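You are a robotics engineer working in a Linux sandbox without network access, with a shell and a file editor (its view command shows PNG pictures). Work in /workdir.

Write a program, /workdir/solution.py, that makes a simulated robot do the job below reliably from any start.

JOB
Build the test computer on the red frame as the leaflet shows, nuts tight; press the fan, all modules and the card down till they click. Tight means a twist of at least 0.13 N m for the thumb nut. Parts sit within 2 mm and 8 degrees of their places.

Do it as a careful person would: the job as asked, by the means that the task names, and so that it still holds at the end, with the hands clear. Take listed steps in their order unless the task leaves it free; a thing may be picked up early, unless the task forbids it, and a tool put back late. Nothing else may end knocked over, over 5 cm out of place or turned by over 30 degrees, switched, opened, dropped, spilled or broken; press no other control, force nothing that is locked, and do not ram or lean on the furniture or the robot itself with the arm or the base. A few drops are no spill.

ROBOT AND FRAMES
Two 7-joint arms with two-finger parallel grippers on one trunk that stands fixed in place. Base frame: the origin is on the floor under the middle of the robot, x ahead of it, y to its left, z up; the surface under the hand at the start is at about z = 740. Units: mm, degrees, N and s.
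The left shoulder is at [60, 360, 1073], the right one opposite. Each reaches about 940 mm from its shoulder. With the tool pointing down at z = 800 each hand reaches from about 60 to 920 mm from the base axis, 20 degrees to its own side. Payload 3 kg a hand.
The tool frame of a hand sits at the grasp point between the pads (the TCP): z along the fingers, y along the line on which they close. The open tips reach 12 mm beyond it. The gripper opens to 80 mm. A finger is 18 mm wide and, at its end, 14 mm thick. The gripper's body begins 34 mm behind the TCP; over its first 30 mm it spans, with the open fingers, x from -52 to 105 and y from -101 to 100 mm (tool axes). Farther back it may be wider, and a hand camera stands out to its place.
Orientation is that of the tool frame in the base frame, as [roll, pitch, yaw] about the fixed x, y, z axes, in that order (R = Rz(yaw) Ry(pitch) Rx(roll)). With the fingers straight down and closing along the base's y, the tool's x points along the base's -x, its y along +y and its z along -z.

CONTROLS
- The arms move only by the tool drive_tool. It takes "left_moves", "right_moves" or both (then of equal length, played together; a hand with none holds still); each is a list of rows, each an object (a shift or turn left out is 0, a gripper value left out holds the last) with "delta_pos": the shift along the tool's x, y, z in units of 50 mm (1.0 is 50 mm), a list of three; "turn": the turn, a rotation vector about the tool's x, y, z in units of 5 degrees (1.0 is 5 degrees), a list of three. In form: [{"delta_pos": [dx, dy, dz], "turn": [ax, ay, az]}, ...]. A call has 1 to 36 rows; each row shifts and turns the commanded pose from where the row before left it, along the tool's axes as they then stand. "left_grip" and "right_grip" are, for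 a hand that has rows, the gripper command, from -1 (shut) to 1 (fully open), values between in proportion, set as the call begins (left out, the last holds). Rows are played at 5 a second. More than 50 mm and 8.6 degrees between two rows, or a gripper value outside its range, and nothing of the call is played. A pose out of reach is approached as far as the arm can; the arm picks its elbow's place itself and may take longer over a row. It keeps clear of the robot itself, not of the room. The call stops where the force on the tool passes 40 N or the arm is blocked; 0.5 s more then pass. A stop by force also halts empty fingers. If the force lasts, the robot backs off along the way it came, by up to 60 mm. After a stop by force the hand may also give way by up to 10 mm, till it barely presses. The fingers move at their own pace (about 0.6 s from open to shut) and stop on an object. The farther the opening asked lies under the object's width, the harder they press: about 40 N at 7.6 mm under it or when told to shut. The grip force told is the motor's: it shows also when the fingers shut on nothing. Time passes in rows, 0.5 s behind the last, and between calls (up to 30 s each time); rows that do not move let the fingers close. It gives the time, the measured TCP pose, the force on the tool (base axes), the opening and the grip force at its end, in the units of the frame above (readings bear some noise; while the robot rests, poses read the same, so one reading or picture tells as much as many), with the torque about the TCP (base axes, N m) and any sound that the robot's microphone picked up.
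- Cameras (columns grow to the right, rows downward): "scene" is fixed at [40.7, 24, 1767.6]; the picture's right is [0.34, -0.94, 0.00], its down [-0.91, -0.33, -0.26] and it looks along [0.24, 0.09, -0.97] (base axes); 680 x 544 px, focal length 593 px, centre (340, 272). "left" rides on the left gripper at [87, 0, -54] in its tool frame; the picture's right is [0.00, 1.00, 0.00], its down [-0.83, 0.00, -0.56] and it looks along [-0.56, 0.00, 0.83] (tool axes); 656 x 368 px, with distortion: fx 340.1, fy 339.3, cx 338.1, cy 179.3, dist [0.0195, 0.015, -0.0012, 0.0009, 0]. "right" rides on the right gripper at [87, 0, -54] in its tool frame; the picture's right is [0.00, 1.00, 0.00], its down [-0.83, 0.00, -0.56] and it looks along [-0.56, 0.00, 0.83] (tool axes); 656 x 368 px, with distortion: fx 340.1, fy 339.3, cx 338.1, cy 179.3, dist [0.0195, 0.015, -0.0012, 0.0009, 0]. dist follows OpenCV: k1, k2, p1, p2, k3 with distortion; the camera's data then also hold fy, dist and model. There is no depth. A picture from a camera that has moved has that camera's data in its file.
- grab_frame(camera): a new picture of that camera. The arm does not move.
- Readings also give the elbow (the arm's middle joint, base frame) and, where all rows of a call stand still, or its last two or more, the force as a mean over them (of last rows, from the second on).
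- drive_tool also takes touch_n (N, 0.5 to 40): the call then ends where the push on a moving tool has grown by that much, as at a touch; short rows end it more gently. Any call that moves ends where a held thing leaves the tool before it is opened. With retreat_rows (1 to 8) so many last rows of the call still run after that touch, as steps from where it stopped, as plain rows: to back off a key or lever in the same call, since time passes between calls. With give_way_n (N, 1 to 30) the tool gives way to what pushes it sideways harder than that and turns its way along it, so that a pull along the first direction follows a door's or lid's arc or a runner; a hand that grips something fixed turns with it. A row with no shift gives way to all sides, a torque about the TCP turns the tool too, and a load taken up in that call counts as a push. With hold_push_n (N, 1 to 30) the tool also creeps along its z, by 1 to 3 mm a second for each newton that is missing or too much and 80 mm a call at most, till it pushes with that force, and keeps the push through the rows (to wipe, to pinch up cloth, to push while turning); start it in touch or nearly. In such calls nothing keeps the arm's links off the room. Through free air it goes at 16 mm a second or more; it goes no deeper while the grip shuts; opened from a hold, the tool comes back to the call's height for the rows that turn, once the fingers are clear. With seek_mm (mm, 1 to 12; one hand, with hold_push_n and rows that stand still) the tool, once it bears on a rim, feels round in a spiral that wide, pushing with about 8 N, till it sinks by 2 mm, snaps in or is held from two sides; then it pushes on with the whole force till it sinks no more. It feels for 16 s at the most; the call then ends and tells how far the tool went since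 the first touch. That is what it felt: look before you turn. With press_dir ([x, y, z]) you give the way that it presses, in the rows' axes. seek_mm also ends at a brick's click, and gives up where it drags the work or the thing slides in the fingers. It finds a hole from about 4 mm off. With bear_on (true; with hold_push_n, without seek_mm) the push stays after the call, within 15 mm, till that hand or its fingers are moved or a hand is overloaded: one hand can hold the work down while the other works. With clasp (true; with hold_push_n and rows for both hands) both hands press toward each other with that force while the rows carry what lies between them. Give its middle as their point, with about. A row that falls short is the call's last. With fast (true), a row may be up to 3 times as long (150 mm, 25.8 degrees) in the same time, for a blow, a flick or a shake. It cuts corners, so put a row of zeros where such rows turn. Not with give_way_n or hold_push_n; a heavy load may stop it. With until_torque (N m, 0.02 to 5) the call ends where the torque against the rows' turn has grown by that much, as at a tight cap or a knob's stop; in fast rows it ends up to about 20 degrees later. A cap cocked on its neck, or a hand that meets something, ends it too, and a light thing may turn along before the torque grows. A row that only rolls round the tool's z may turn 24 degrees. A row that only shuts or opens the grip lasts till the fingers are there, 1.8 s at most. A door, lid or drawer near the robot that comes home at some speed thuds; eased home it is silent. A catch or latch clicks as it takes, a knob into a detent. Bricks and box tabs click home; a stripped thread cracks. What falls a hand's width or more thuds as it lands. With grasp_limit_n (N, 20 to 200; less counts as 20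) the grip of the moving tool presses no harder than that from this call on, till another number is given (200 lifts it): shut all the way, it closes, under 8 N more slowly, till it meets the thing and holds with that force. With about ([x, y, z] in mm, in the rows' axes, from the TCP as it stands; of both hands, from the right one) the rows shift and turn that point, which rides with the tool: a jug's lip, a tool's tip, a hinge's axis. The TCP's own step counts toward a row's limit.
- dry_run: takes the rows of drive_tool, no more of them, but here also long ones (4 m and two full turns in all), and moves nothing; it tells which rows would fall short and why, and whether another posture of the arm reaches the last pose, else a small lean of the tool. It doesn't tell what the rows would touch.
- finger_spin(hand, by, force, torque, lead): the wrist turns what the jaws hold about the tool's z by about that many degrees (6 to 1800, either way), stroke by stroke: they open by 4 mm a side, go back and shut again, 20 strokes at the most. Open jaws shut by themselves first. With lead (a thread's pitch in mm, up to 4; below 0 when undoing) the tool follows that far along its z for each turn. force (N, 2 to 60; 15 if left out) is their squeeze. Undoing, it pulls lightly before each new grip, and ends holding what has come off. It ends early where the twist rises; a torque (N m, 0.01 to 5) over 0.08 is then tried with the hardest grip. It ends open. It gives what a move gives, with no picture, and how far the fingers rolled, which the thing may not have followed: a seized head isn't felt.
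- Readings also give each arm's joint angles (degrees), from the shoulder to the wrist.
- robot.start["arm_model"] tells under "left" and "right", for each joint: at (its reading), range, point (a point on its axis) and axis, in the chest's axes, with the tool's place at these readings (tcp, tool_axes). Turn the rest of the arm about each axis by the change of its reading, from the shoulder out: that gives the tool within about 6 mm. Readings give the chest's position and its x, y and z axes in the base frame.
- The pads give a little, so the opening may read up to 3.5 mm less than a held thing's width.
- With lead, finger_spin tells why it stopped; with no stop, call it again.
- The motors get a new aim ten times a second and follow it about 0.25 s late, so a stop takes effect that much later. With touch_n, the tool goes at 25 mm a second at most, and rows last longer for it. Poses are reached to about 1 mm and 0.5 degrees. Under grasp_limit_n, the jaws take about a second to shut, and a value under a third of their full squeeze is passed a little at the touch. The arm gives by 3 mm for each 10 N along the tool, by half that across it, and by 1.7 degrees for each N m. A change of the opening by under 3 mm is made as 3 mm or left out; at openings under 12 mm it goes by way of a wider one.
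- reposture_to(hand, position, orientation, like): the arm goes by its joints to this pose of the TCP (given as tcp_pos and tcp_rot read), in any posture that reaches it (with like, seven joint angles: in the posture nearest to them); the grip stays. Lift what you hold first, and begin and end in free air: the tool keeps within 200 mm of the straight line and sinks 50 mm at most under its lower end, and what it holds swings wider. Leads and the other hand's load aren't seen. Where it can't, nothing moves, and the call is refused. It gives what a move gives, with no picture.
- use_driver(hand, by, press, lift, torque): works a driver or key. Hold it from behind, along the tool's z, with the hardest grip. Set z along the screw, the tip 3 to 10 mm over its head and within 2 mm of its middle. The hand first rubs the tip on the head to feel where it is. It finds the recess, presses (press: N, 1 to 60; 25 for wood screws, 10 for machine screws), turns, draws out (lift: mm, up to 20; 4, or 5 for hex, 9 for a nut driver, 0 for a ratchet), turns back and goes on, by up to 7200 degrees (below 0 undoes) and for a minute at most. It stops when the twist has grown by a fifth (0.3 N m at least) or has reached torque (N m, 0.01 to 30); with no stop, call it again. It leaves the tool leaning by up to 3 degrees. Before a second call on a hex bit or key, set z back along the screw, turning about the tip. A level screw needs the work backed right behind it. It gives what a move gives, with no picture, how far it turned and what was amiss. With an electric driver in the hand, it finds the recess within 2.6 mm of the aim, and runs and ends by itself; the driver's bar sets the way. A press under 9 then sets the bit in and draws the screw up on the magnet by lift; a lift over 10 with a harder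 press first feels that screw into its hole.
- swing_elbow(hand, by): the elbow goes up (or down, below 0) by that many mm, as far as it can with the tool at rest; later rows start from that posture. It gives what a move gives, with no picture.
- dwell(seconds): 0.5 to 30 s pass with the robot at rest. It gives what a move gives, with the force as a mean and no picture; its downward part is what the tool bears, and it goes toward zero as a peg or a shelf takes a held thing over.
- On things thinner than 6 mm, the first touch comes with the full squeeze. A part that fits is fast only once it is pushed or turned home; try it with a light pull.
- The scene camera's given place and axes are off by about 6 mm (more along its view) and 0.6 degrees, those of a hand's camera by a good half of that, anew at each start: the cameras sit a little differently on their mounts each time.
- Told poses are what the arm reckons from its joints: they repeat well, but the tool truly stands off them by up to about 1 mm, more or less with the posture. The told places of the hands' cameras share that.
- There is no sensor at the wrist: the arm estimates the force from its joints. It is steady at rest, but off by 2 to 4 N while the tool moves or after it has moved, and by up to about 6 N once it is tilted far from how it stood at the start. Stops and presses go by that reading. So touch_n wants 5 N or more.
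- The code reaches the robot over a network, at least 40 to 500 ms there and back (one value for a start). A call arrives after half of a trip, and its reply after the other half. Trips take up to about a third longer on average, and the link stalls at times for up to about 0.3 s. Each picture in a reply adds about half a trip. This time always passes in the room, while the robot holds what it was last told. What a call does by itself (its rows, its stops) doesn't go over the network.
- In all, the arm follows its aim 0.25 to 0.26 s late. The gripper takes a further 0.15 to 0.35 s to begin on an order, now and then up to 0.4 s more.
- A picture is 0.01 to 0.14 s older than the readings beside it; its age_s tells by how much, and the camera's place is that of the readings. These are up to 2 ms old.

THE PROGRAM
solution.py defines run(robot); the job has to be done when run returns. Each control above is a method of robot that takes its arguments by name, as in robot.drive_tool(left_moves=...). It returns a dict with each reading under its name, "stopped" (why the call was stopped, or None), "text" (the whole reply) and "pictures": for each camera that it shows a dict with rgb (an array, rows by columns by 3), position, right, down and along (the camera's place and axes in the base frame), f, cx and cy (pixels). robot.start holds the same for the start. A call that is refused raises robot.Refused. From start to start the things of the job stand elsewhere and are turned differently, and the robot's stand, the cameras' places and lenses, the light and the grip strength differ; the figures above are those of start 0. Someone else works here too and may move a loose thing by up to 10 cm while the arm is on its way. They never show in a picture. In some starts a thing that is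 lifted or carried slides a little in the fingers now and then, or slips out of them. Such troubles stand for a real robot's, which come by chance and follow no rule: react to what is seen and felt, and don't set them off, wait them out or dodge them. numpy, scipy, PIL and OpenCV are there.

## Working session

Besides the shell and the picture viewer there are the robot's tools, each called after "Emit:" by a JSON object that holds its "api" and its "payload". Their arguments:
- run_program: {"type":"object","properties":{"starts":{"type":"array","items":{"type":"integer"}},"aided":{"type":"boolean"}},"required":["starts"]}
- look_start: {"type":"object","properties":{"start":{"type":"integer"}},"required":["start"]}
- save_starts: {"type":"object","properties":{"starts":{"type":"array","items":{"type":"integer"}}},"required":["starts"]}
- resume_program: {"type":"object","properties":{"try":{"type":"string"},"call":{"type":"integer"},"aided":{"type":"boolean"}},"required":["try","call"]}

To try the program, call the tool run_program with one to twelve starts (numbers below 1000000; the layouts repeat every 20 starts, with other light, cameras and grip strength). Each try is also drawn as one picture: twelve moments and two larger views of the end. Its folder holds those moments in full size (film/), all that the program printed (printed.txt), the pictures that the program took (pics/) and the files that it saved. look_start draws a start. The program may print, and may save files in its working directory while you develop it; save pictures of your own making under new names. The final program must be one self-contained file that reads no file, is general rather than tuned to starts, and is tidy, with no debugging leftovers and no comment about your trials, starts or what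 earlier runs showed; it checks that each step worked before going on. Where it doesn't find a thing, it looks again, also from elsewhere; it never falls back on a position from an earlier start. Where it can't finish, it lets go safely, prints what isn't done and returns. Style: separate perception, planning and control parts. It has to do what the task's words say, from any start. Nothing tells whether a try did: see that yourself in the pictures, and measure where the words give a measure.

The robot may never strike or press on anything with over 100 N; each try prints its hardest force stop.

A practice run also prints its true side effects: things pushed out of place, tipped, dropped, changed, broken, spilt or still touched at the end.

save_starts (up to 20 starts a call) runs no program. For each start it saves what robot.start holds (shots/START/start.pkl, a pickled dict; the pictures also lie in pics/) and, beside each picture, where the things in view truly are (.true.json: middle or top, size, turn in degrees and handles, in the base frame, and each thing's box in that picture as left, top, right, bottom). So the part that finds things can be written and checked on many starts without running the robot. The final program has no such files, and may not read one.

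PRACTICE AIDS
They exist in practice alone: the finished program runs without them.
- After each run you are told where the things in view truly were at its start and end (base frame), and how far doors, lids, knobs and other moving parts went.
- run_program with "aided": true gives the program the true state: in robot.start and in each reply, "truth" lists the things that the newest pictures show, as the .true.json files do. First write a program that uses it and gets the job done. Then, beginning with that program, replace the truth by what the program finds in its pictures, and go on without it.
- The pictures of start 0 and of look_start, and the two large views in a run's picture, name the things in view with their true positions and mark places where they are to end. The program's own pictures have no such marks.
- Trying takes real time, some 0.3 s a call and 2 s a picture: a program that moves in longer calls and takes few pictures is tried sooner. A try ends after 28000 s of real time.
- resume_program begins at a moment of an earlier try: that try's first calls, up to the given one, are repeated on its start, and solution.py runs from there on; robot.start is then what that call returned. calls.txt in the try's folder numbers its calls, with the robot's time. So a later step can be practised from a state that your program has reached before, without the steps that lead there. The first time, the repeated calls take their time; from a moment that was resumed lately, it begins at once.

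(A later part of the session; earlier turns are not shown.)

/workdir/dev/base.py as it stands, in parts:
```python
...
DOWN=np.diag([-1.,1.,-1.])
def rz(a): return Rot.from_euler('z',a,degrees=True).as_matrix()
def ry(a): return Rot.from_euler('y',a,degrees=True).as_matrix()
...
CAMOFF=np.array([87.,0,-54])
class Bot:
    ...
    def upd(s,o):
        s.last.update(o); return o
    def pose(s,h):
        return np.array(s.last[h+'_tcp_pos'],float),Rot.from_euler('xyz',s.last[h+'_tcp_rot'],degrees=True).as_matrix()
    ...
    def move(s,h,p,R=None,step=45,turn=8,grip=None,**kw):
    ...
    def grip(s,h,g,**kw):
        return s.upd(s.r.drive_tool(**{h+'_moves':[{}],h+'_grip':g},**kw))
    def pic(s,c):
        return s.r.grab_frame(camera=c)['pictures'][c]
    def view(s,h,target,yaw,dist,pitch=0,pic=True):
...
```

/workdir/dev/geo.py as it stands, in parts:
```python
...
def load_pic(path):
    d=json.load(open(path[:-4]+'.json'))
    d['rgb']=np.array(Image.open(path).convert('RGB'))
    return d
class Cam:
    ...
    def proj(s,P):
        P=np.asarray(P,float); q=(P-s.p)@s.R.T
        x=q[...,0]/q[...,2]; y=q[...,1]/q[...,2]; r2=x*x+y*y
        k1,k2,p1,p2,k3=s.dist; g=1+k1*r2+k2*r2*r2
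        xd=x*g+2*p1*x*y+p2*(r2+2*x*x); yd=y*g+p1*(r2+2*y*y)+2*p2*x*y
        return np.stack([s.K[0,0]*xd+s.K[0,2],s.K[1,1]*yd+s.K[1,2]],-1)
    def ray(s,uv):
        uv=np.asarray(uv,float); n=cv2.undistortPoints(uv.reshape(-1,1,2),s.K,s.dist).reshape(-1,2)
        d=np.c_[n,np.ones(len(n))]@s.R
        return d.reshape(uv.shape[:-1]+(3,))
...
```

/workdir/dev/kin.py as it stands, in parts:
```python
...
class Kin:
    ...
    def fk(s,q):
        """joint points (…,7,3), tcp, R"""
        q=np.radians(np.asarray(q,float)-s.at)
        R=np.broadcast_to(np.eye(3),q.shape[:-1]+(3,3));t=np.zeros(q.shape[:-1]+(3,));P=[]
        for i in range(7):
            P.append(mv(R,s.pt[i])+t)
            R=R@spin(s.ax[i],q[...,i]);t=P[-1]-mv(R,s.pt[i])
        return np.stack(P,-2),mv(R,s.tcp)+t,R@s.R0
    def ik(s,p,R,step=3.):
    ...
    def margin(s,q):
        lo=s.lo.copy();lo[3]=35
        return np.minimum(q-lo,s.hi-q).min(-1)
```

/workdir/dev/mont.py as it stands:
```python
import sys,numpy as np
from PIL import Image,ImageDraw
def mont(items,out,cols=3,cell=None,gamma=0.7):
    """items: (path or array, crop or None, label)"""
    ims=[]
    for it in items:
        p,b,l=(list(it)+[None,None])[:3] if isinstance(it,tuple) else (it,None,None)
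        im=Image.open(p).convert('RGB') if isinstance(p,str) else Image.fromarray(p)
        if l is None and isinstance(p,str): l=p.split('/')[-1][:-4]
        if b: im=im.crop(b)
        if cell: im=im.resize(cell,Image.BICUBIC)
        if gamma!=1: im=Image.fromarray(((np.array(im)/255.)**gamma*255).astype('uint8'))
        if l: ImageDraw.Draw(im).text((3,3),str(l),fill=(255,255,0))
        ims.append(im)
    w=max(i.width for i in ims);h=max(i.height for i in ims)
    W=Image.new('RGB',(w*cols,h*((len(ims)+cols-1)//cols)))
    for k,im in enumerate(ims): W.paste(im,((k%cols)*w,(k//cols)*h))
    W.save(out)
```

```bash
cd /workdir && cat $(ls -d runs/* | tail -1)/log.txt
```

```text
want [ 10. -16.   0. 166.   0.  30. -80.] zmin 900.0 tilt 1.0 [515. 264. 950.]
rep [400. 300. 900.] [-180.   -0.   90.] [ 10. -16.  -0. 166.  -0.  30. -80.] 5.0  
want [  78.   16.  -92.  164. -136.  -23.   34.] zmin 825.0 tilt 14.0 [404. 303. 840.]
rep [270. 360. 840.] [-180.   -0.   90.] [  78.   17.  -93.  164. -134.  -23.   32.] 9.2  
  s [291. 461. 840.] [-180.   -0.   90.] [  41.   20.  -77.  156. -134.  -27.   12.] 10.7  
  s [291. 460. 770.] [180.   0.  90.] [  -8.   18.  -33.  162. -102.  -10.  -27.] 12.2  
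  s [242. 473. 810.] [-180.    0.   90.] [  20.   15.  -68.  164. -126.  -17.  -10.] 13.6  
  s [230. 446. 827.] [-180.    0.   90.] [  47.   11.  -88.  167. -139.  -17.    8.] 14.8  ["w 2: the arm would meet the robot's body; short by 25.0 mm and 0.0 degrees)"]
  s [230. 445. 824.] [-180.    0.   90.] [  35.    8.  -74.  164. -149.  -15.   22.] 16.3 stopped in row 1 (left hand): the arm was blocked (arm near the robot's body); the commanded pose is now the measured one ["w 1: the arm would meet the robot's body; short by 12.0 mm and 0.0 degrees)"]
  s [230. 421. 813.] [-180.    0.   90.] [  33.    8.  -68.  167. -143.  -12.   19.] 17.2  ["ow 1: the arm would meet the robot's body; short by 7.0 mm and 0.0 degrees)"]
  s [230. 419. 814.] [-180.    0.   90.] [  35.    8.  -69.  167. -144.  -12.   21.] 18.1  ["w 1: the arm would meet the robot's body; short by 35.0 mm and 0.0 degrees)"]
  s [270. 360. 839.] [-180.   -0.   90.] [  74.   11.  -85.  162. -147.  -21.   48.] 19.4  
want [  10.  -16.    0.  166.    0.   30. -170.] zmin 831.0 tilt 17.0 [420. 290. 859.]
rep [400. 300. 900.] [-180.    0.    0.] [  10.  -16.   -0.  166.   -0.   30. -170.] 25.4  
want [  78.   16.  -92.  164. -136.  -23.  -56.] zmin 825.0 tilt 14.0 [404. 303. 840.]
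rep [399. 306. 833.] [-175.  -14.   -8.] [  53.    5.  -57.  163.  -81.   -2. -110.] 28.3 stopped (left hand): the arm was blocked (arm near the robot's body); the commanded pose is now the measured one 
  s [391. 321. 834.] [-176.  -13.   -7.] [  41.    2.  -48.  165.  -79.    0. -114.] 29.7 stopped in row 2 (left hand): the arm was blocked (arm near the robot's body); the commanded pose is now the measured one 
  s [291. 458. 770.] [180.  -0.  -0.] [  -6.   18.  -34.  162. -103.  -11. -116.] 31.9  
  s [244. 474. 810.] [-180.    0.    0.] [  19.   14.  -66.  164. -127.  -16.  -98.] 33.0  
  s [230. 446. 827.] [-180.    0.    0.] [  44.   10.  -84.  166. -144.  -17.  -74.] 34.2  ["w 2: the arm would meet the robot's body; short by 25.0 mm and 0.0 degrees)"]
  s [219. 427. 760.] [-180.    0.    0.] [ -48.   16.    6.  167. -140.    3.  -82.] 36.8  
  s [230. 319. 770.] [-180.   -0.    0.] [ -38.   13.   24.  172. -126.    7.  -68.] 38.3  
  s [231. 320. 822.] [-180.   -0.   -0.] [  64.    4.  -57.  165. -165.  -13.   -8.] 41.2  ["ow 2: the arm would meet the robot's body; short by 8.0 mm and 0.0 degrees)"]
  s [270. 360. 841.] [180.   0.   0.] [  67.    7.  -76.  160. -157.  -20.  -30.] 42.4  
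want [ 10. -16.   0. 166.   0.  30. 100.] zmin 836.0 tilt 19.0 [426. 279. 872.]
rep [400. 300. 900.] [180.   0. -90.] [ 10. -15.  -0. 166.  -0.  30. 100.] 47.0  
want [-78.  15.  92. 164. 137. -23. -35.] zmin 825.0 tilt 14.0 [410. 361. 841.]
rep [270. 360. 840.] [-180.    0.  -90.] [-78.  17.  93. 164. 134. -23. -32.] 51.0  
  s [290. 460. 840.] [180.  -0. -90.] [-91.  22.  80. 158. 128. -28. -53.] 52.4  
  s [291. 460. 770.] [-180.   -0.  -89.] [-46.  19.  40. 164.  95. -12. -12.] 53.6  
  s [244. 474. 811.] [-180.    1.  -90.] [-82.  14.  67. 164. 126. -16. -54.] 54.7  
  s [228. 445. 829.] [180.   0. -90.] [-100.   11.   88.  166.  142.  -18.  -66.] 55.8  ["w 2: the arm would meet the robot's body; short by 23.0 mm and 0.0 degrees)"]
  s [225. 436. 799.] [-180.   -0.  -90.] [-62.   8.  58. 172. 123.  -8. -36.] 57.0  ["ow 1: the arm would meet the robot's body; short by 5.0 mm and 0.0 degrees)"]
  s [225. 436. 799.] [-180.   -0.  -90.] [-61.   8.  58. 172. 122.  -8. -36.] 57.9  ["w 1: the arm would meet the robot's body; short by 40.0 mm and 0.0 degrees)"]
  s [225. 436. 799.] [-180.   -0.  -90.] [-61.   8.  58. 172. 122.  -8. -36.] 58.8  ["w 1: the arm would meet the robot's body; short by 44.0 mm and 0.0 degrees)"]
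  s [269. 360. 840.] [180.   0. -90.] [-75.  11.  86. 162. 147. -21. -47.] 60.1  
want [ 10. -16.   0. 166.   0.  30. 100.] zmin 831.0 tilt 17.0 [426. 361. 859.]
rep [400. 300. 900.] [-180.    0.  -90.] [  9. -15.   2. 166.   0.  30. 100.] 64.5  
```

```bash
cd /workdir && cat dev/base.py dev/kin.py > solution.py; cat >> solution.py <<'EOF'
def run(robot):
    np.set_printoptions(precision=0,suppress=True,linewidth=150)
    b=Bot(robot); s=robot.start
    f=open('log.txt','w')
    k=Kin(s['arm_model']['left'],np.array(s['chest position']))
    b.move('right',[400,-450,1050],DOWN)
    b.upd(robot.reposture_to(hand='left',position=[420,360,900],orientation=[180,0,180],like=[0,-16,0,166,0,30,0]))
    p0,R0=b.pose('left')
    for r in (170,190,210,230,250,270):
        line=''
        for t in (0,10,15,20,25,30,35,40,45):
            R=ry(t)@DOWN;p=np.array([60+r,360,757.])
            a=p-R[:,2]*40+[0,0,0]
            rows=b.rows(p0,R0,np.array([420,360,830.]),R,60,30)+b.rows(np.array([420,360,830.]),R,a,R,30)+b.rows(a,R,p,R,20)
            o=robot.dry_run(left_moves=rows)
            x=o['text']
            q=k.ik(a,R);q=q[(np.abs(q[:,4])<20)&(np.abs(q[:,2])<30)]
            line+=' %d:%s(%d)'%(t,'BODY' if 'body' in x else 'J' if 'short' in x and 'joint' in x else 'ok' if 'short' not in x else x, q[:,3].min() if len(q) else 0)
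        print(r,line,file=f)
    print(o,file=f)
    # pictures of the gripper
    b.move('left',[420,100,900],rz(0)@DOWN,grip=0.0)
    for yaw in (0,-90):
        b.move('left',[420,100,900],rz(yaw)@DOWN)
        b.view('right',[420,100,930],90,260,-40)
        b.view('right',[420,100,905],90,170,-50)
    b.grip('left',-1);b.view('right',[420,100,905],90,170,-50)
    for g in (-1,-0.7,-0.5,0,0.5,1):
        o=b.grip('left',g);o=b.upd(robot.dwell(seconds=0.5));print(g,o['left_finger_gap'],o['left_finger_force'],file=f);b.pic('left')
EOF
```

```text
(no output)
```

Emit:
{"api": "run_program", "payload": {"starts": [9], "aided": true}}

```text
start 9: the program ran to its end; ended at 57 s after 93 calls; force stops 2, the hardest at 40 N; side effects: none; picture: runs/008_start9/film.png
truly, at the start (base frame, mm): nylon spacer middle [488.0, 124.0, 754.0], turned 25.0 degrees; nylon spacer middle [503.0, 179.0, 754.0], turned -178.0 degrees; nylon spacer middle [421.0, -20.0, 746.0], turned 38.0 degrees; nylon spacer middle [428.0, 66.0, 746.0], turned 126.0 degrees; blue main board middle [705.0, 448.0, 765.0], turned 94.0 degrees; processor middle [491.0, 410.0, 757.0], turned -85.0 degrees; alloy heat sink middle [565.0, 411.0, 763.0], turned -104.0 degrees; test drive middle [666.0, -182.0, 783.0], turned -90.0 degrees; clock cell middle [616.0, -225.0, 758.0], turned 0.0 degrees; thumb nut middle [421.0, 174.0, 749.0], turned -134.0 degrees; thumb nut middle [535.0, 255.0, 755.0], turned -24.0 degrees; thumb nut middle [493.0, 252.0, 755.0], turned 62.0 degrees; thumb nut middle [505.0, -241.0, 755.0], turned -83.0 degrees; cooler fan middle [429.0, -250.0, 754.0], turned -13.0 degrees; green memory module middle [661.0, -80.0, 764.0], turned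 0.0 degrees; green memory module middle [661.0, -126.0, 764.0], turned 0.0 degrees
truly, at the end (base frame, mm): nylon spacer middle [488.0, 124.0, 754.0], turned 25.0 degrees; nylon spacer middle [503.0, 179.0, 754.0], turned -178.0 degrees; nylon spacer middle [421.0, -20.0, 746.0], turned 38.0 degrees; nylon spacer middle [428.0, 66.0, 746.0], turned 126.0 degrees; blue main board middle [705.0, 448.0, 765.0], turned 94.0 degrees; processor middle [491.0, 410.0, 757.0], turned -85.0 degrees; alloy heat sink middle [565.0, 411.0, 763.0], turned -104.0 degrees; test drive middle [666.0, -182.0, 783.0], turned -90.0 degrees; clock cell middle [616.0, -225.0, 758.0], turned 0.0 degrees; thumb nut middle [421.0, 174.0, 749.0], turned -134.0 degrees; thumb nut middle [535.0, 255.0, 755.0], turned -24.0 degrees; thumb nut middle [493.0, 252.0, 755.0], turned 62.0 degrees; thumb nut middle [505.0, -241.0, 755.0], turned -83.0 degrees; cooler fan middle [429.0, -250.0, 754.0], turned -13.0 degrees; green memory module middle [661.0, -80.0, 764.0], turned 0.0 degrees; green memory module middle [661.0, -126.0, 764.0], turned 0.0 degrees
!! [420, 100, 905] 90 stopped in row 3 (right hand): the force on the tool passed its limit at 40 N (the readings are from after the stop); the commanded pose is now the measured one []
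```

```bash
cd /workdir && R=$(ls -d runs/* | tail -1); cut -c1-400 $R/log.txt; python3 -c "
import sys;sys.path.insert(0,'dev')
from mont import *;import glob
f=sorted(glob.glob('$R/pics/*right.png'))[1:]+sorted(glob.glob('$R/pics/*left.png'))[1:5]
mont([(p,(48,0,628,368)) for p in f],'/tmp/m1.png',3,gamma=0.75)
"
```

```text
170  0:J(0) 10:J(0) 15:J(0) 20:ok(0) 25:ok(0) 30:ok(171) 35:ok(167) 40:ok(163) 45:ok(159)
190  0:J(0) 10:J(0) 15:ok(0) 20:ok(0) 25:ok(0) 30:ok(168) 35:ok(164) 40:ok(160) 45:ok(156)
210  0:J(0) 10:ok(0) 15:ok(0) 20:ok(0) 25:ok(169) 30:ok(164) 35:ok(160) 40:ok(156) 45:ok(152)
230  0:J(0) 10:ok(0) 15:ok(0) 20:ok(169) 25:ok(165) 30:ok(161) 35:ok(157) 40:ok(153) 45:ok(148)
250  0:ok(0) 10:ok(0) 15:ok(170) 20:ok(166) 25:ok(162) 30:ok(157) 35:ok(153) 40:ok(149) 45:ok(145)
270  0:ok(0) 10:ok(170) 15:ok(166) 20:ok(162) 25:ok(158) 30:ok(154) 35:ok(150) 40:ok(145) 45:ok(141)
{'stopped': None, 'text': 'every row is in reach', 'every row is in reach': '', 'truth': [{'name': 'nylon spacer', 'centre': [488.0, 124.0, 754.0], 'size': [12.0, 12.0, 12.0], 'yaw': 25.0, 'tilt': 0, 'foot_top_z': [748.0, 760.0]}, {'name': 'nylon spacer', 'centre': [503.0, 179.0, 754.0], 'size': [12.0, 12.0, 12.0], 'yaw': -178.0, 'tilt': 0, 'foot_top_z': [748.0, 760.0]}, {'name': 'nylon spacer', '
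-1 0.0 36.9
-0.7 12.0 0.2
-0.5 20.0 0.1
0 40.0 0.1
0.5 60.1 0.2
1 80.1 0.1
```

View /tmp/m1.png

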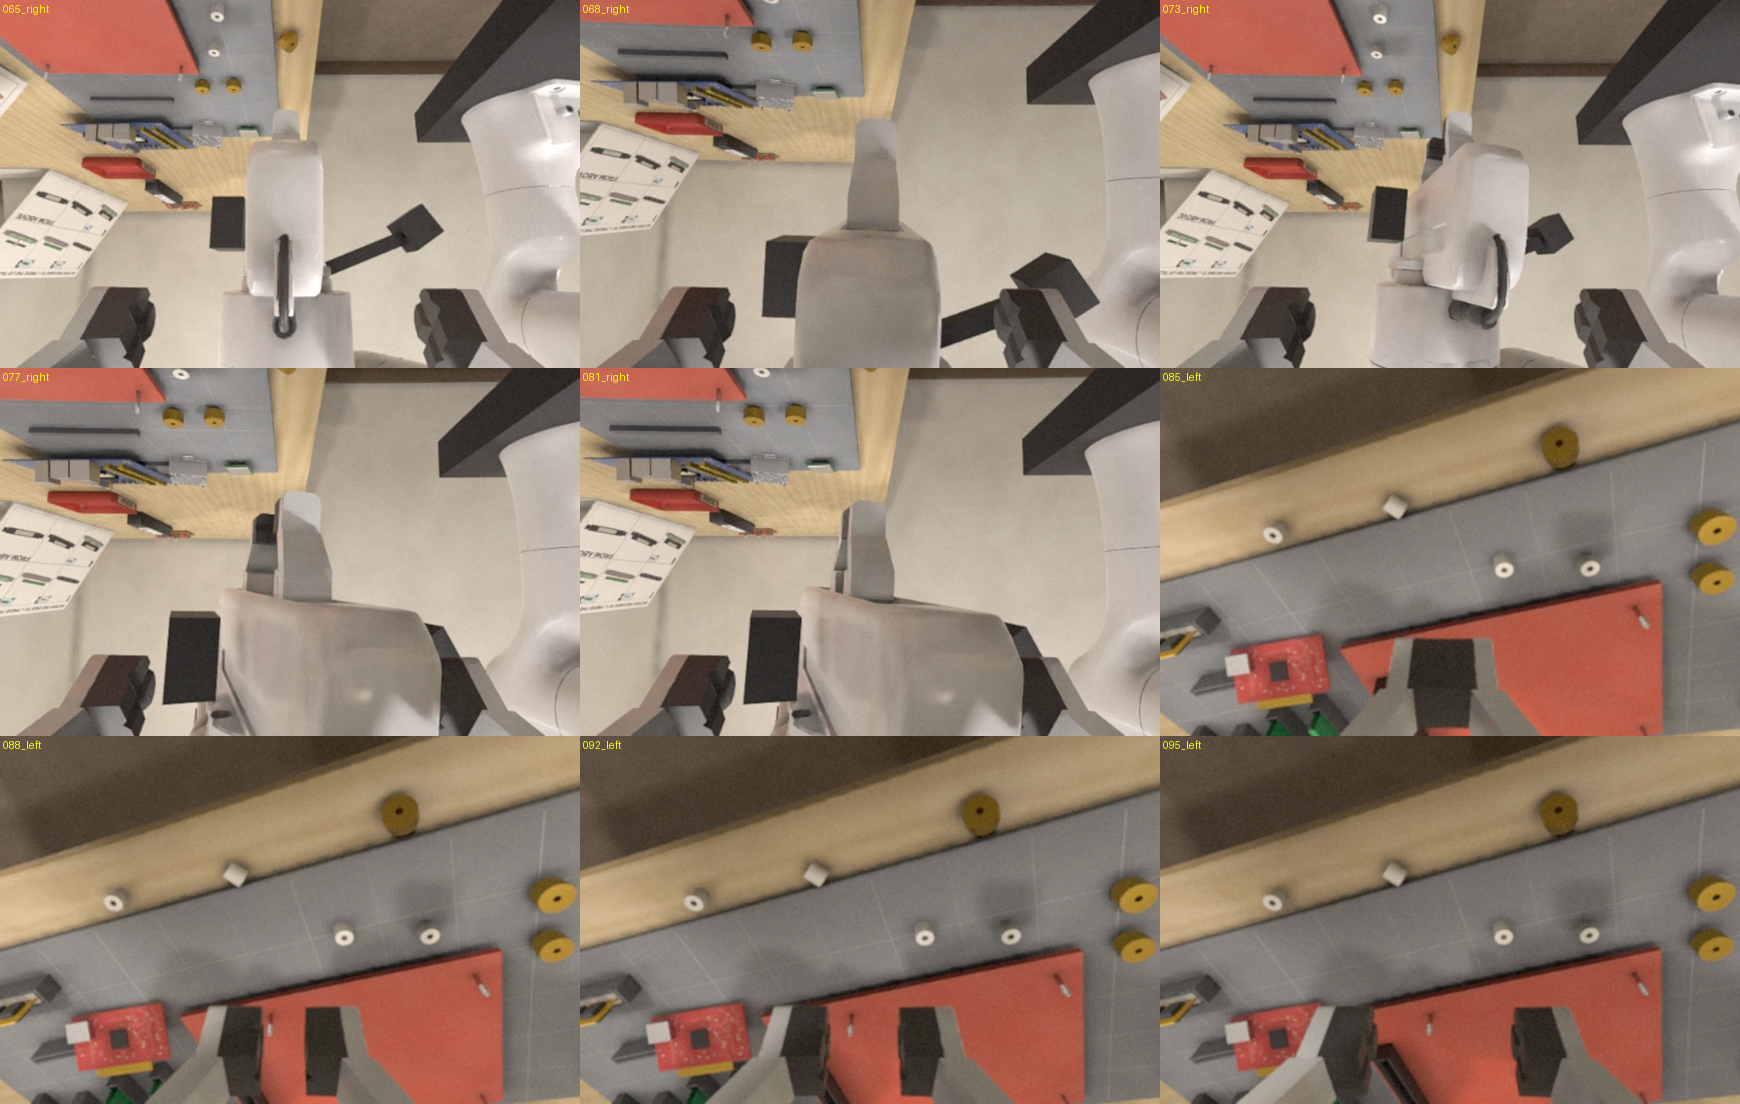

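```bash
cd /workdir && cat > /tmp/t.py <<'EOF'
import sys;sys.path.insert(0,'/workdir/dev')
from geo import *;from mont import *
def ortho(c,o,ex,ey,w,h,s):
    """o: top-left 3D point; ex,ey unit dirs; w,h mm; s px/mm"""
    X,Y=np.meshgrid(np.arange(int(w*s))/s,np.arange(int(h*s))/s)
    P=np.array(o,float)+X[...,None]*np.array(ex)+Y[...,None]*np.array(ey)
    uv=c.proj(P).astype('float32')
    return cv2.remap(c.rgb,uv[...,0],uv[...,1],cv2.INTER_CUBIC)
def grid(im,s,x0,y0,step=10,sx=1,sy=1):
    im=im.copy();ov=im.copy();H,W=im.shape[:2]
    for i in range(0,int(W/s)+1,step):
        cv2.line(ov,(int(i*s),0),(int(i*s),H),(0,255,255),1);cv2.putText(im,str(x0+sx*i),(int(i*s)+1,10),0,0.33,(255,0,255),1);cv2.putText(ov,str(x0+sx*i),(int(i*s)+1,10),0,0.33,(255,0,255),1)
    for i in range(0,int(H/s)+1,step):
        cv2.line(ov,(0,int(i*s)),(W,int(i*s)),(0,255,255),1);cv2.putText(im,str(y0+sy*i),(1,int(i*s)-2),0,0.33,(255,0,255),1);cv2.putText(ov,str(y0+sy*i),(1,int(i*s)-2),0,0.33,(255,0,255),1)
    return cv2.addWeighted(im,0.7,ov,0.3,0)
if __name__=='__main__':
    d='runs/008_start9/pics/'
    c=Cam(load_pic(d+'065_right.png'))
    a=grid(ortho(c,[420+70,100,900+140],[-1,0,0],[0,0,-1],200,170,4),4,-70,-140)
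    c=Cam(load_pic(d+'085_left.png'))
    L=[]
    for n in ('085','095'):
        L.append((d+n+'_left.png',(238,248,438,368)))
    mont([a],'/tmp/m1.png',1,gamma=0.8)
EOF
cp /tmp/t.py dev/orth.py; python3 /tmp/t.py
```

```text
(no output)
```

View /tmp/m1.png

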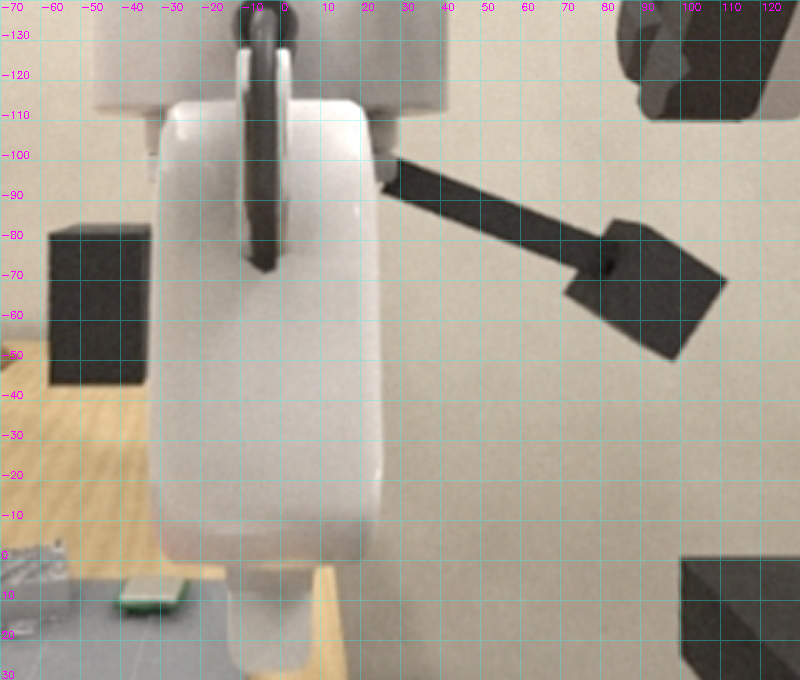

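```bash
cd /workdir && cat > dev/base2.py <<'EOF'
class Bot2(Bot):
    def __init__(s,robot):
        Bot.__init__(s,robot); st=robot.start
        s.k={h:Kin(st['arm_model'][h],np.array(st['chest position'])) for h in('left','right')}
        s.f=open('log.txt','w')
    def log(s,*a): print(*a,file=s.f,flush=True)
    def posture(s,h,p,R):
        k=s.k[h];q=k.ik(np.array(p,float),R)
        P=k.fk(q)[0];ok=(np.abs(q[:,4])<100)&(np.abs(q[:,2])<90)&(P[:,3,2]>k.S[2])
        if not ok.any(): return None
        q=q[ok];return q[(np.minimum(k.margin(q),8)-0.1*np.abs(q[:,2])).argmax()]
    def go(s,h,p,R,step=45,**kw):
        p=np.array(p,float);p0,R0=s.pose(h);k=s.k[h];q1=s.posture(h,p,R)
        if q1 is None: s.log('no posture',h,p);return None
        q0=np.array(s.last[h+'_joint angles'])
        hd=lambda p:np.degrees(np.arctan2(p[1]-k.S[1],p[0]-k.S[0]))
        want=hd(p)-hd(p0)+(q1[6]-q0[6])*np.sign(k.ax[6][2])
        D=R@R0.T;yaw=np.degrees(np.arctan2(D[1,0]-D[0,1],D[0,0]+D[1,1]))
        yaw+=360*np.round((want-yaw)/360)
        rv=Rot.from_matrix(R0.T@rz(-yaw)@R).as_rotvec()
        n=int(np.ceil(max(1,np.linalg.norm(p-p0)/step,(abs(yaw)+np.degrees(np.linalg.norm(rv)))/8)))
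        rows=[];pa,Ra=p0,R0
        for i in range(1,n+1):
            t=i/n;pb=p0+(p-p0)*t;Rb=rz(yaw*t)@R0@Rot.from_rotvec(rv*t).as_matrix()
            rows+=s.rows(pa,Ra,pb,Rb,50,8.5);pa,Ra=pb,Rb
        for i in range(0,len(rows),36):
            o=s.upd(s.r.drive_tool(**{h+'_moves':rows[i:i+36]},**kw))
            if 'out of reach' in o['text'] or o['stopped']:
                s.log('!!',p,o['stopped'],[l for l in o['text'].split('\n') if 'reach' in l]);break
        return o
    def view(s,h,target,yaw,dist,pitch=0,pic=True):
        R=rz(yaw)@ry(pitch)@DOWN
        along=R@np.array([-0.5635,0,0.8262])
        p=np.array(target,float)-along*dist-R@CAMOFF
        if s.go(h,p,R) is None: return
        o=s.upd(s.r.dwell(seconds=1))
        s.log('view',h,np.round(target),yaw,dist,pitch,'err',np.round(np.array(o[h+'_tcp_pos'])-p,1),o[h+'_joint angles'])
        if pic: return s.pic(h)
EOF
cat dev/base.py dev/kin.py dev/base2.py > solution.py; cat >> solution.py <<'EOF'
def run(robot):
    b=Bot2(robot)
    T={x['name']:np.array(x['centre']) for x in robot.start['truth']}
    F=T['test drive']+np.array([-40,282,-31])
    b.go('right',[350,-600,1020],DOWN)
    h='left'
    b.go(h,[420,300,1000],DOWN)
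    B=T['blue main board']*[1,1,0]+[0,0,760]
    for yaw,pitch,d in [(0,34,230),(0,0,220),(80,0,220),(80,34,230),(-90,0,220),(-90,34,230),(-180,10,220)]:
        b.view(h,B,yaw,d,pitch)
    for dx,dy in [(-45,-40),(45,-40),(45,40),(-45,40)]:
        b.view(h,B+[dx,dy,0],-90,165,34)
    for dx,dy,yaw in [(-45,-40,0),(-45,20,0),(-45,20,-90),(-45,-40,-90),(55,-40,-90),(0,10,-90),(0,10,0)]:
        b.view(h,B+[dx,dy,0],yaw,175,-18)
    for n in ['processor','alloy heat sink']:
        y0=0 if n=='processor' else 25
        for yaw,pitch,d in [(0,34,150),(0,0,160),(-90,0,160),(-90,-22,175),(-180,-22,175),(-180,0,160)]:
            b.view(h,T[n],yaw+y0,d,pitch)
    b.view(h,F,-90,300,0,pic=False)
    for yaw,pitch,d in [(0,34,280),(0,0,240),(-90,0,240),(-90,30,280),(60,0,260),(-170,10,260)]:
        b.view(h,F,yaw,d,pitch)
    for dx,dy in [(-78,100),(78,100),(78,-55),(-78,-55)]:
        b.view(h,F+[dx,dy,8],-45,155,-10)
    for x in robot.start['truth']:
        if x['name'] in('thumb nut','nylon spacer') and abs(x['centre'][1]-120)<100:
            b.view(h,x['centre'],-45,145,0); b.view(h,x['centre'],-80,140,34)
    b.go(h,[350,600,1020],DOWN)
    h='right'
    b.view(h,F+[-85,-215,0],0,330,34)
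    C=[x for x in b.last['truth'] if 'card' in x['name']]
    for i in range(3):
        if not C:
            o=robot.grab_frame(camera=h);C=[x for x in o['truth'] if 'card' in x['name']]
    b.log(C)
    if C:
        for yaw,pitch,d in [(0,34,170),(0,0,170),(90,0,170),(90,-15,190),(180,0,170)]:
            b.view(h,C[0]['centre'],yaw,d,pitch)
    for x in robot.start['truth']:
        if x['name']=='thumb nut' and x['tilt']>10:
            b.view(h,x['centre'],90,160,20); b.view(h,x['centre'],180,160,0); b.view(h,x['centre'],0,160,34)
    b.view(h,F+[0,-105,10],0,200,34);b.view(h,F+[0,-105,10],90,220,0);b.view(h,F+[0,-105,10],0,220,0)
    b.log([(x['name'],x['centre'],x['size'],x['yaw']) for x in b.last['truth']])
EOF
```

```text
(no output)
```

Emit:
{"api": "run_program", "payload": {"starts": [6], "aided": true}}

```text
start 6: the program ran to its end; ended at 265 s after 167 calls; force stops 0; side effects: none; picture: runs/009_start6/film.png
truly, at the start (base frame, mm): nylon spacer middle [422.0, 153.0, 754.0], turned 45.0 degrees; nylon spacer middle [450.0, 383.0, 746.0], turned -5.0 degrees; nylon spacer middle [322.0, 216.0, 746.0], turned -70.0 degrees; nylon spacer middle [401.0, -111.0, 754.0], turned 40.0 degrees; blue main board middle [549.0, 252.0, 770.0], turned -90.0 degrees; processor middle [391.0, 310.0, 757.0], turned -85.0 degrees; alloy heat sink middle [355.0, 85.0, 763.0], turned 25.0 degrees; test drive middle [566.0, -282.0, 783.0], turned -90.0 degrees; clock cell middle [516.0, -325.0, 758.0], turned 0.0 degrees; thumb nut middle [322.0, -294.0, 749.0], turned -103.0 degrees; thumb nut middle [323.0, -48.0, 747.0], turned -51.0 degrees; thumb nut middle [381.0, 168.0, 755.0], turned 143.0 degrees; thumb nut middle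 [352.0, -135.0, 755.0], turned -147.0 degrees; cooler fan middle [637.0, -345.0, 757.0], turned -5.0 degrees; green memory module middle [561.0, -180.0, 764.0], turned 0.0 degrees; green memory module middle [561.0, -226.0, 764.0], turned 0.0 degrees
truly, at the end (base frame, mm): nylon spacer middle [422.0, 153.0, 754.0], turned 45.0 degrees; nylon spacer middle [450.0, 383.0, 746.0], turned -5.0 degrees; nylon spacer middle [322.0, 216.0, 746.0], turned -70.0 degrees; nylon spacer middle [401.0, -111.0, 754.0], turned 40.0 degrees; blue main board middle [549.0, 252.0, 770.0], turned -90.0 degrees; processor middle [391.0, 310.0, 757.0], turned -85.0 degrees; alloy heat sink middle [355.0, 85.0, 763.0], turned 25.0 degrees; test drive middle [566.0, -282.0, 783.0], turned -90.0 degrees; clock cell middle [516.0, -325.0, 758.0], turned 0.0 degrees; thumb nut middle [322.0, -294.0, 749.0], turned -103.0 degrees; thumb nut middle [323.0, -48.0, 747.0], turned -51.0 degrees; thumb nut middle [381.0, 168.0, 755.0], turned 143.0 degrees; thumb nut middle [352.0, -135.0, 755.0], turned -147.0 degrees; cooler fan middle [637.0, -345.0, 757.0], turned -5.0 degrees; green memory module middle [561.0, -180.0, 764.0], turned 0.0 degrees; green memory module middle [561.0, -226.0, 764.0], turned 0.0 degrees
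```

```bash
cd /workdir; R=$(ls -d runs/* | tail -1); grep -v ^view $R/log.txt | cut -c1-300; grep ^view $R/log.txt | awk 'NR%6==0' | cut -c1-200; python3 -c "
import sys;sys.path.insert(0,'dev')
from mont import *;import glob
f=sorted(glob.glob('$R/pics/*left.png'))[1:];g=sorted(glob.glob('$R/pics/*right.png'))[1:]
print([p[-12:-9] for p in f]);print([p[-13:-10] for p in g])
mont([(p,(138,40,538,320)) for p in f[11:30]+f[36:37]],'/tmp/m1.png',5,gamma=0.75)
"
```

```text
[]
[('nylon spacer', [422.0, 153.0, 754.0], [12.0, 12.0, 12.0], 45.0), ('nylon spacer', [450.0, 383.0, 746.0], [12.0, 12.0, 12.0], -5.0), ('nylon spacer', [322.0, 216.0, 746.0], [12.0, 12.0, 12.0], -70.0), ('nylon spacer', [401.0, -111.0, 754.0], [12.0, 12.0, 12.0], 40.0), ('blue main board', [549.0, 2
view left [549. 252. 760.] -90 230 34 err [-0.5  0.2 -1.3] [16.1, 17.6, 10.2, 123.3, -38.5, 62.3, -38.2]
view left [504. 212. 760.] 0 175 -18 err [-0.1 -1.  -0.6] [58.1, 11.2, -43.2, 156.9, -41.3, -3.5, 58.2]
view left [549. 262. 760.] 0 175 -18 err [-1.3  0.4  0. ] [-4.3, 12.4, 7.0, 148.6, -64.8, 2.5, 66.6]
view left [391. 310. 757.] -180 160 0 err [-0.2  0.6 -0.2] [-14.1, -2.3, 23.6, 167.1, 4.1, 15.1, -174.6]
view left [355.  85. 763.] -155 160 0 err [ 0.1 -0.9  0.5] [-19.5, 9.7, 57.6, 154.5, -22.7, 21.8, -95.8]
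view left [526.   0. 752.] 60 260 0 err [-0.   0.7 -0.3] [27.4, 21.1, 16.5, 116.1, -8.7, 43.8, 108.8]
view left [422. 153. 754.] -45 145 0 err [ 0.2 -0.2 -0.1] [1.5, 12.2, 25.2, 151.1, -16.7, 18.8, -2.8]
view right [ 441. -215.  752.] 0 330 34 err [-0.2  0.5 -0.4] [6.0, 8.3, 9.6, 118.9, 7.4, 85.9, 13.1]
view right [ 526. -105.  762.] 0 220 0 err [ 0.3 -0.3  0.4] [-68.6, -54.3, 97.6, 132.2, 66.1, 61.7, -12.3]
['006', '010', '013', '017', '021', '025', '029', '033', '036', '040', '043', '047', '050', '054', '057', '061', '065', '069', '072', '076', '080', '083', '087', '090', '094', '097', '101', '104', '108', '111', '117', '121', '125', '128', '132', '136', '139', '143', '146', '149', '153', '156', '160', '163', '166', '170']
['174', '175', '176', '178', '181', '185', '188', '192', '195', '198']
```

View /tmp/m1.png

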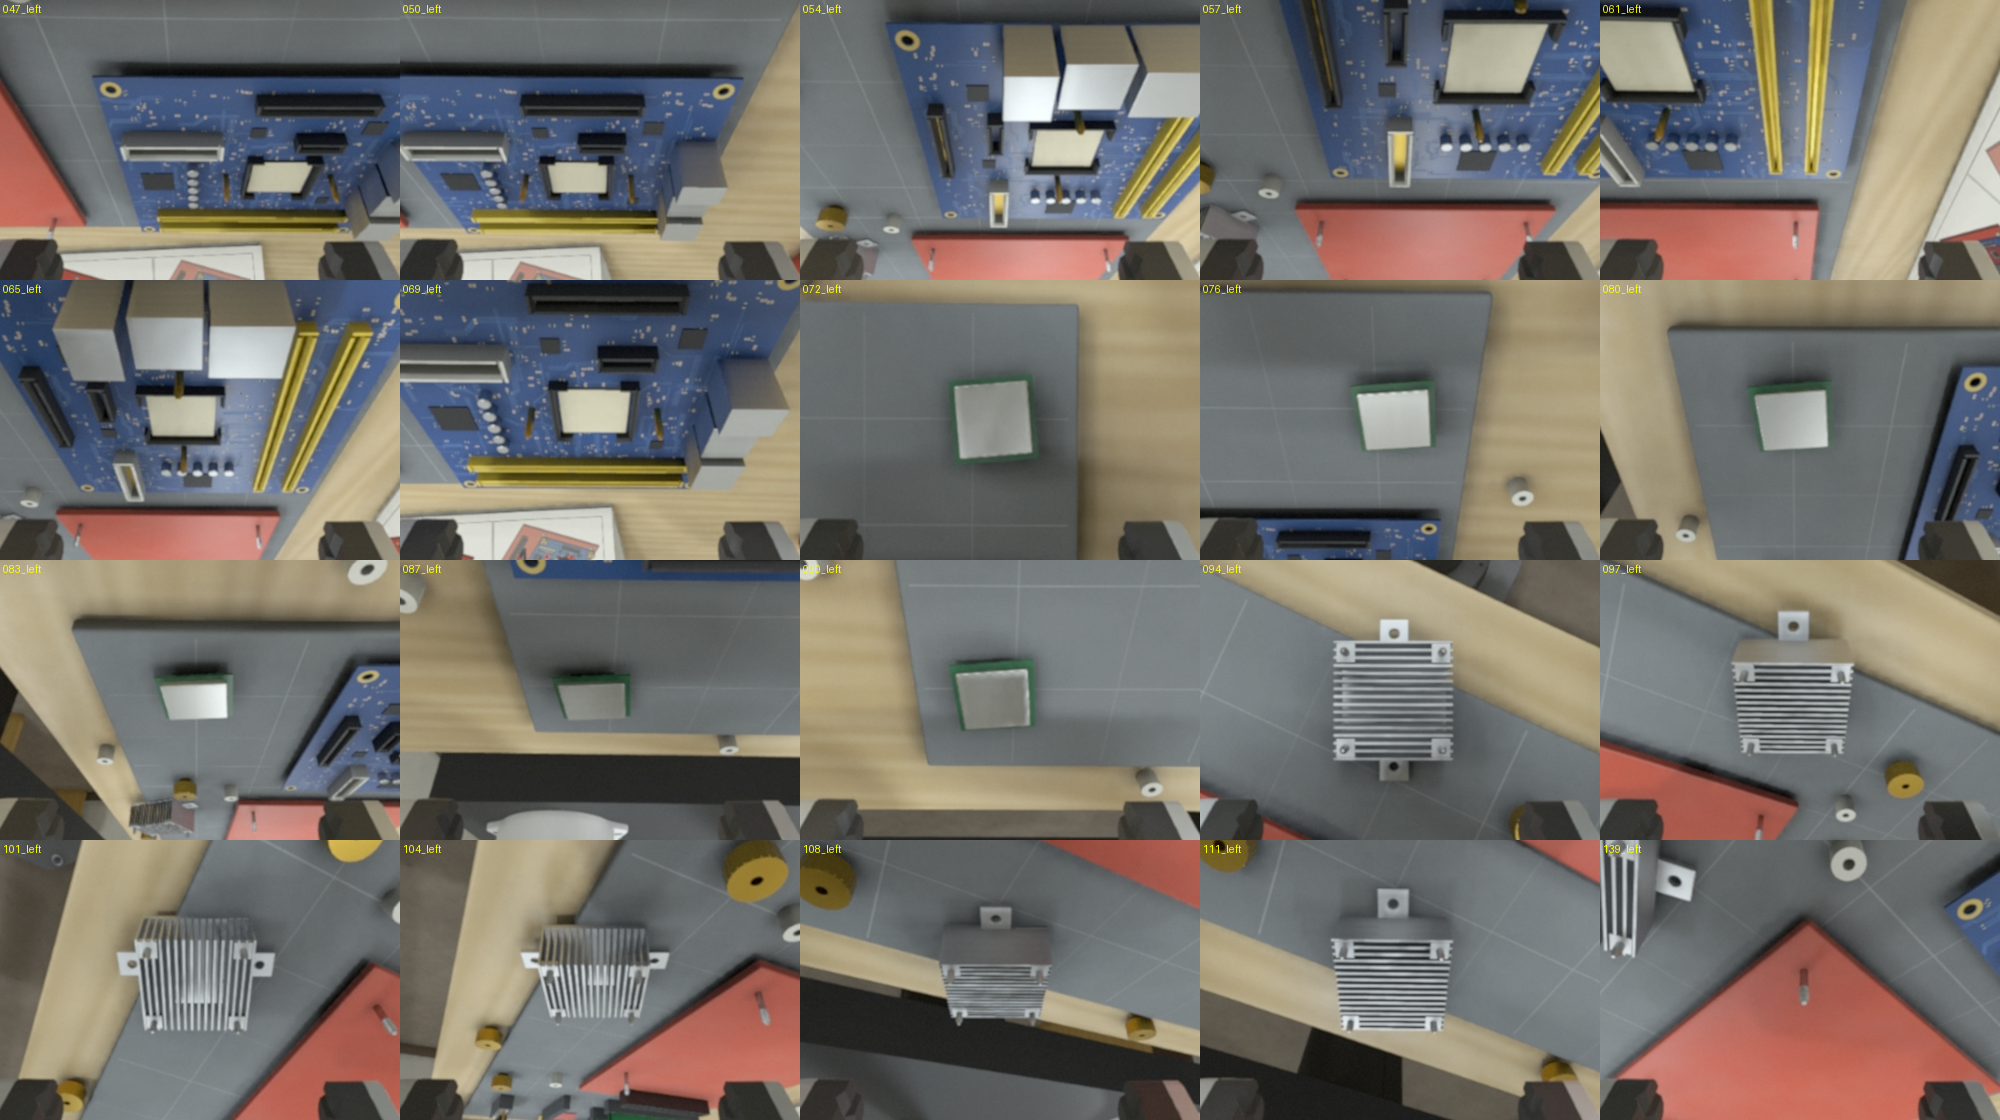

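```bash
cd /workdir && cat > dev/ba.py <<'EOF'
import sys,glob,pickle;sys.path.insert(0,'/workdir/dev')
from geo import *
from scipy.spatial.transform import Rotation as Rot
from scipy.optimize import least_squares
from scipy.sparse import lil_matrix
import copy
def corr(c,d):
    c=copy.copy(c);c.p=c.p+d[:3]@c.R;c.R=Rot.from_rotvec(d[3:]/100).as_matrix().T@c.R;return c
def ba(files,out):
    C=[Cam(load_pic(f)) for f in files];sift=cv2.SIFT_create(1500,contrastThreshold=0.015)
    F=[]
    for c in C:
        g=cv2.cvtColor(c.rgb,cv2.COLOR_RGB2GRAY);m=np.full(g.shape,255,'uint8');m[270:]=0
        k,d=sift.detectAndCompute(g,m);F.append((np.array([x.pt for x in k]).reshape(-1,2)-0.25,d))
    bf=cv2.BFMatcher();M=[]
    for i in range(len(C)):
        for j in range(i):
            if F[i][1] is None or F[j][1] is None or np.linalg.norm(C[i].p-C[j].p)<25: continue
            if C[i].R[2]@C[j].R[2]<0.6: continue
            m=[(a.queryIdx,a.trainIdx) for a,b in bf.knnMatch(F[i][1],F[j][1],2) if a.distance<0.7*b.distance]
            if len(m)<6: continue
            m=np.array(m);ui,uj=F[i][0][m[:,0]],F[j][0][m[:,1]]
            di,dj=C[i].ray(ui),C[j].ray(uj);n=np.cross(di,dj);b=C[j].p-C[i].p
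            t=(np.cross(b,dj)*n).sum(1)/(n*n).sum(1);P=C[i].p+di*t[:,None]
            ok=(np.abs(n@b)/np.linalg.norm(n,axis=1)<9)&(P[:,2]>725)&(P[:,2]<830)
            if ok.sum()>=5:M.append((i,j,C[i].ray(ui[ok])@C[i].R.T,C[j].ray(uj[ok])@C[j].R.T))
    print(len(M),'pairs',sum(len(m[2]) for m in M))
    I=np.concatenate([[m[0]]*len(m[2]) for m in M]);J=np.concatenate([[m[1]]*len(m[2]) for m in M])
    A=np.concatenate([m[2] for m in M]);B=np.concatenate([m[3] for m in M]);N=len(C)
    def cams(x): return [corr(corr(c,x[:6]),x[6+6*i:12+6*i] if len(x)>6 else np.zeros(6)) for i,c in enumerate(C)]
    def res(x):
        c=cams(x);p=np.array([k.p for k in c]);R=np.array([k.R for k in c])
        a=np.einsum('ni,nij->nj',A,R[I]);b=np.einsum('ni,nij->nj',B,R[J]);t=p[J]-p[I]
        e=(np.cross(a,b)*t).sum(1);w=np.sqrt((np.cross(t,a)**2).sum(1)+(np.cross(t,b)**2).sum(1))
        r=e/w*340/0.5
        r=np.sign(r)*np.sqrt(np.log1p(r*r))
        return np.r_[r,x[:6]/[4,4,4,.8,.8,.8],x[6:]/np.tile([.3,.3,.3,.1,.1,.1],N)[:len(x)-6]]
    x=least_squares(res,np.zeros(6)).x;r=res(x)[:len(I)];print(np.round(x,2),np.median(np.abs(r)))
    S=lil_matrix((len(I)+6+6*N,6+6*N));S[:len(I),:6]=1
    for k in range(6): S[np.arange(len(I)),6+6*I+k]=1;S[np.arange(len(I)),6+6*J+k]=1
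    for k in range(6+6*N):S[len(I)+k,k]=1
    x=least_squares(res,np.r_[x,np.zeros(6*N)],jac_sparsity=S,max_nfev=40).x;r=res(x)[:len(I)];print(np.round(x[:6],2),np.median(np.abs(r)),x[6:].reshape(-1,6).std(0).round(2))
    pickle.dump({f.split('/')[-1][:3]:c for f,c in zip(files,cams(x))},open(out,'wb'))
if __name__=='__main__':
    ba(sorted(glob.glob(sys.argv[1]))[1:],sys.argv[2])
EOF
time python3 dev/ba.py 'runs/009_start6/pics/*left.png' /tmp/c6.pkl;  python3 dev/ba.py 'runs/004_start15/pics/*right.png' /tmp/c15.pkl
```

```text
198 pairs 5000
[ 2.24 -0.2  -1.74 -0.28  0.53 -0.77] 0.4332819324418322
[ 2.42 -0.1  -1.6  -0.21  0.43 -0.76] 0.26994325911744116 [0.07 0.08 0.09 0.02 0.02 0.02]
97 pairs 1072
[ 2.12  1.5   0.5  -0.07 -0.03  0.43] 0.7395376819401908
[ 2.31  1.74  0.47  0.05 -0.12  0.41] 0.6255109211352534 [0.06 0.07 0.14 0.02 0.02 0.03]
real	0m9.156s
user	0m9.669s
sys	0m1.068s
```

```bash
cd /workdir && cat > /tmp/t.py <<'EOF'
import sys;sys.path.insert(0,'/workdir/dev')
from orth import *;from ba import *
C=pickle.load(open('/tmp/c6.pkl','rb'))
def orthos(keys,o,ex,ey,w,h,s):
    L=[]
    for k in keys:
        c=copy.copy(C[k]);c.rgb=c.rgb.astype('float32')+1;c.rgb[275:]=0;a=ortho(c,o,ex,ey,w,h,s);a[a<1]=np.nan;L.append(a)
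    return np.nan_to_num(np.nanmedian(L,0)).clip(0,255).astype('uint8')
keys=['006','017','025','033','036','040','043']
import warnings;warnings.simplefilter('ignore')
for z in (755,756,756.5,757,757.5,758):
    L=[cv2.cvtColor(ortho(C[k],[549+40,252-20,z],[0,-1,0],[-1,0,0],60,60,3),cv2.COLOR_RGB2GRAY).astype(float) for k in ['006','010','013','021']]
    L=[np.clip(a-cv2.GaussianBlur(a,(0,0),5),-15,15) for a in L];print(z,np.corrcoef([a.ravel() for a in L]).mean().round(3))
a=orthos(keys,[549+90,252+90,756.6],[0,-1,0],[-1,0,0],180,180,6)
mont([grid(a,6,-90,90,10,1,-1)],'/tmp/m1.png',1,gamma=0.75)
EOF
python3 /tmp/t.py
```

```text
755 0.287
756 0.373
756.5 0.411
757 0.429
757.5 0.418
758 0.382
```

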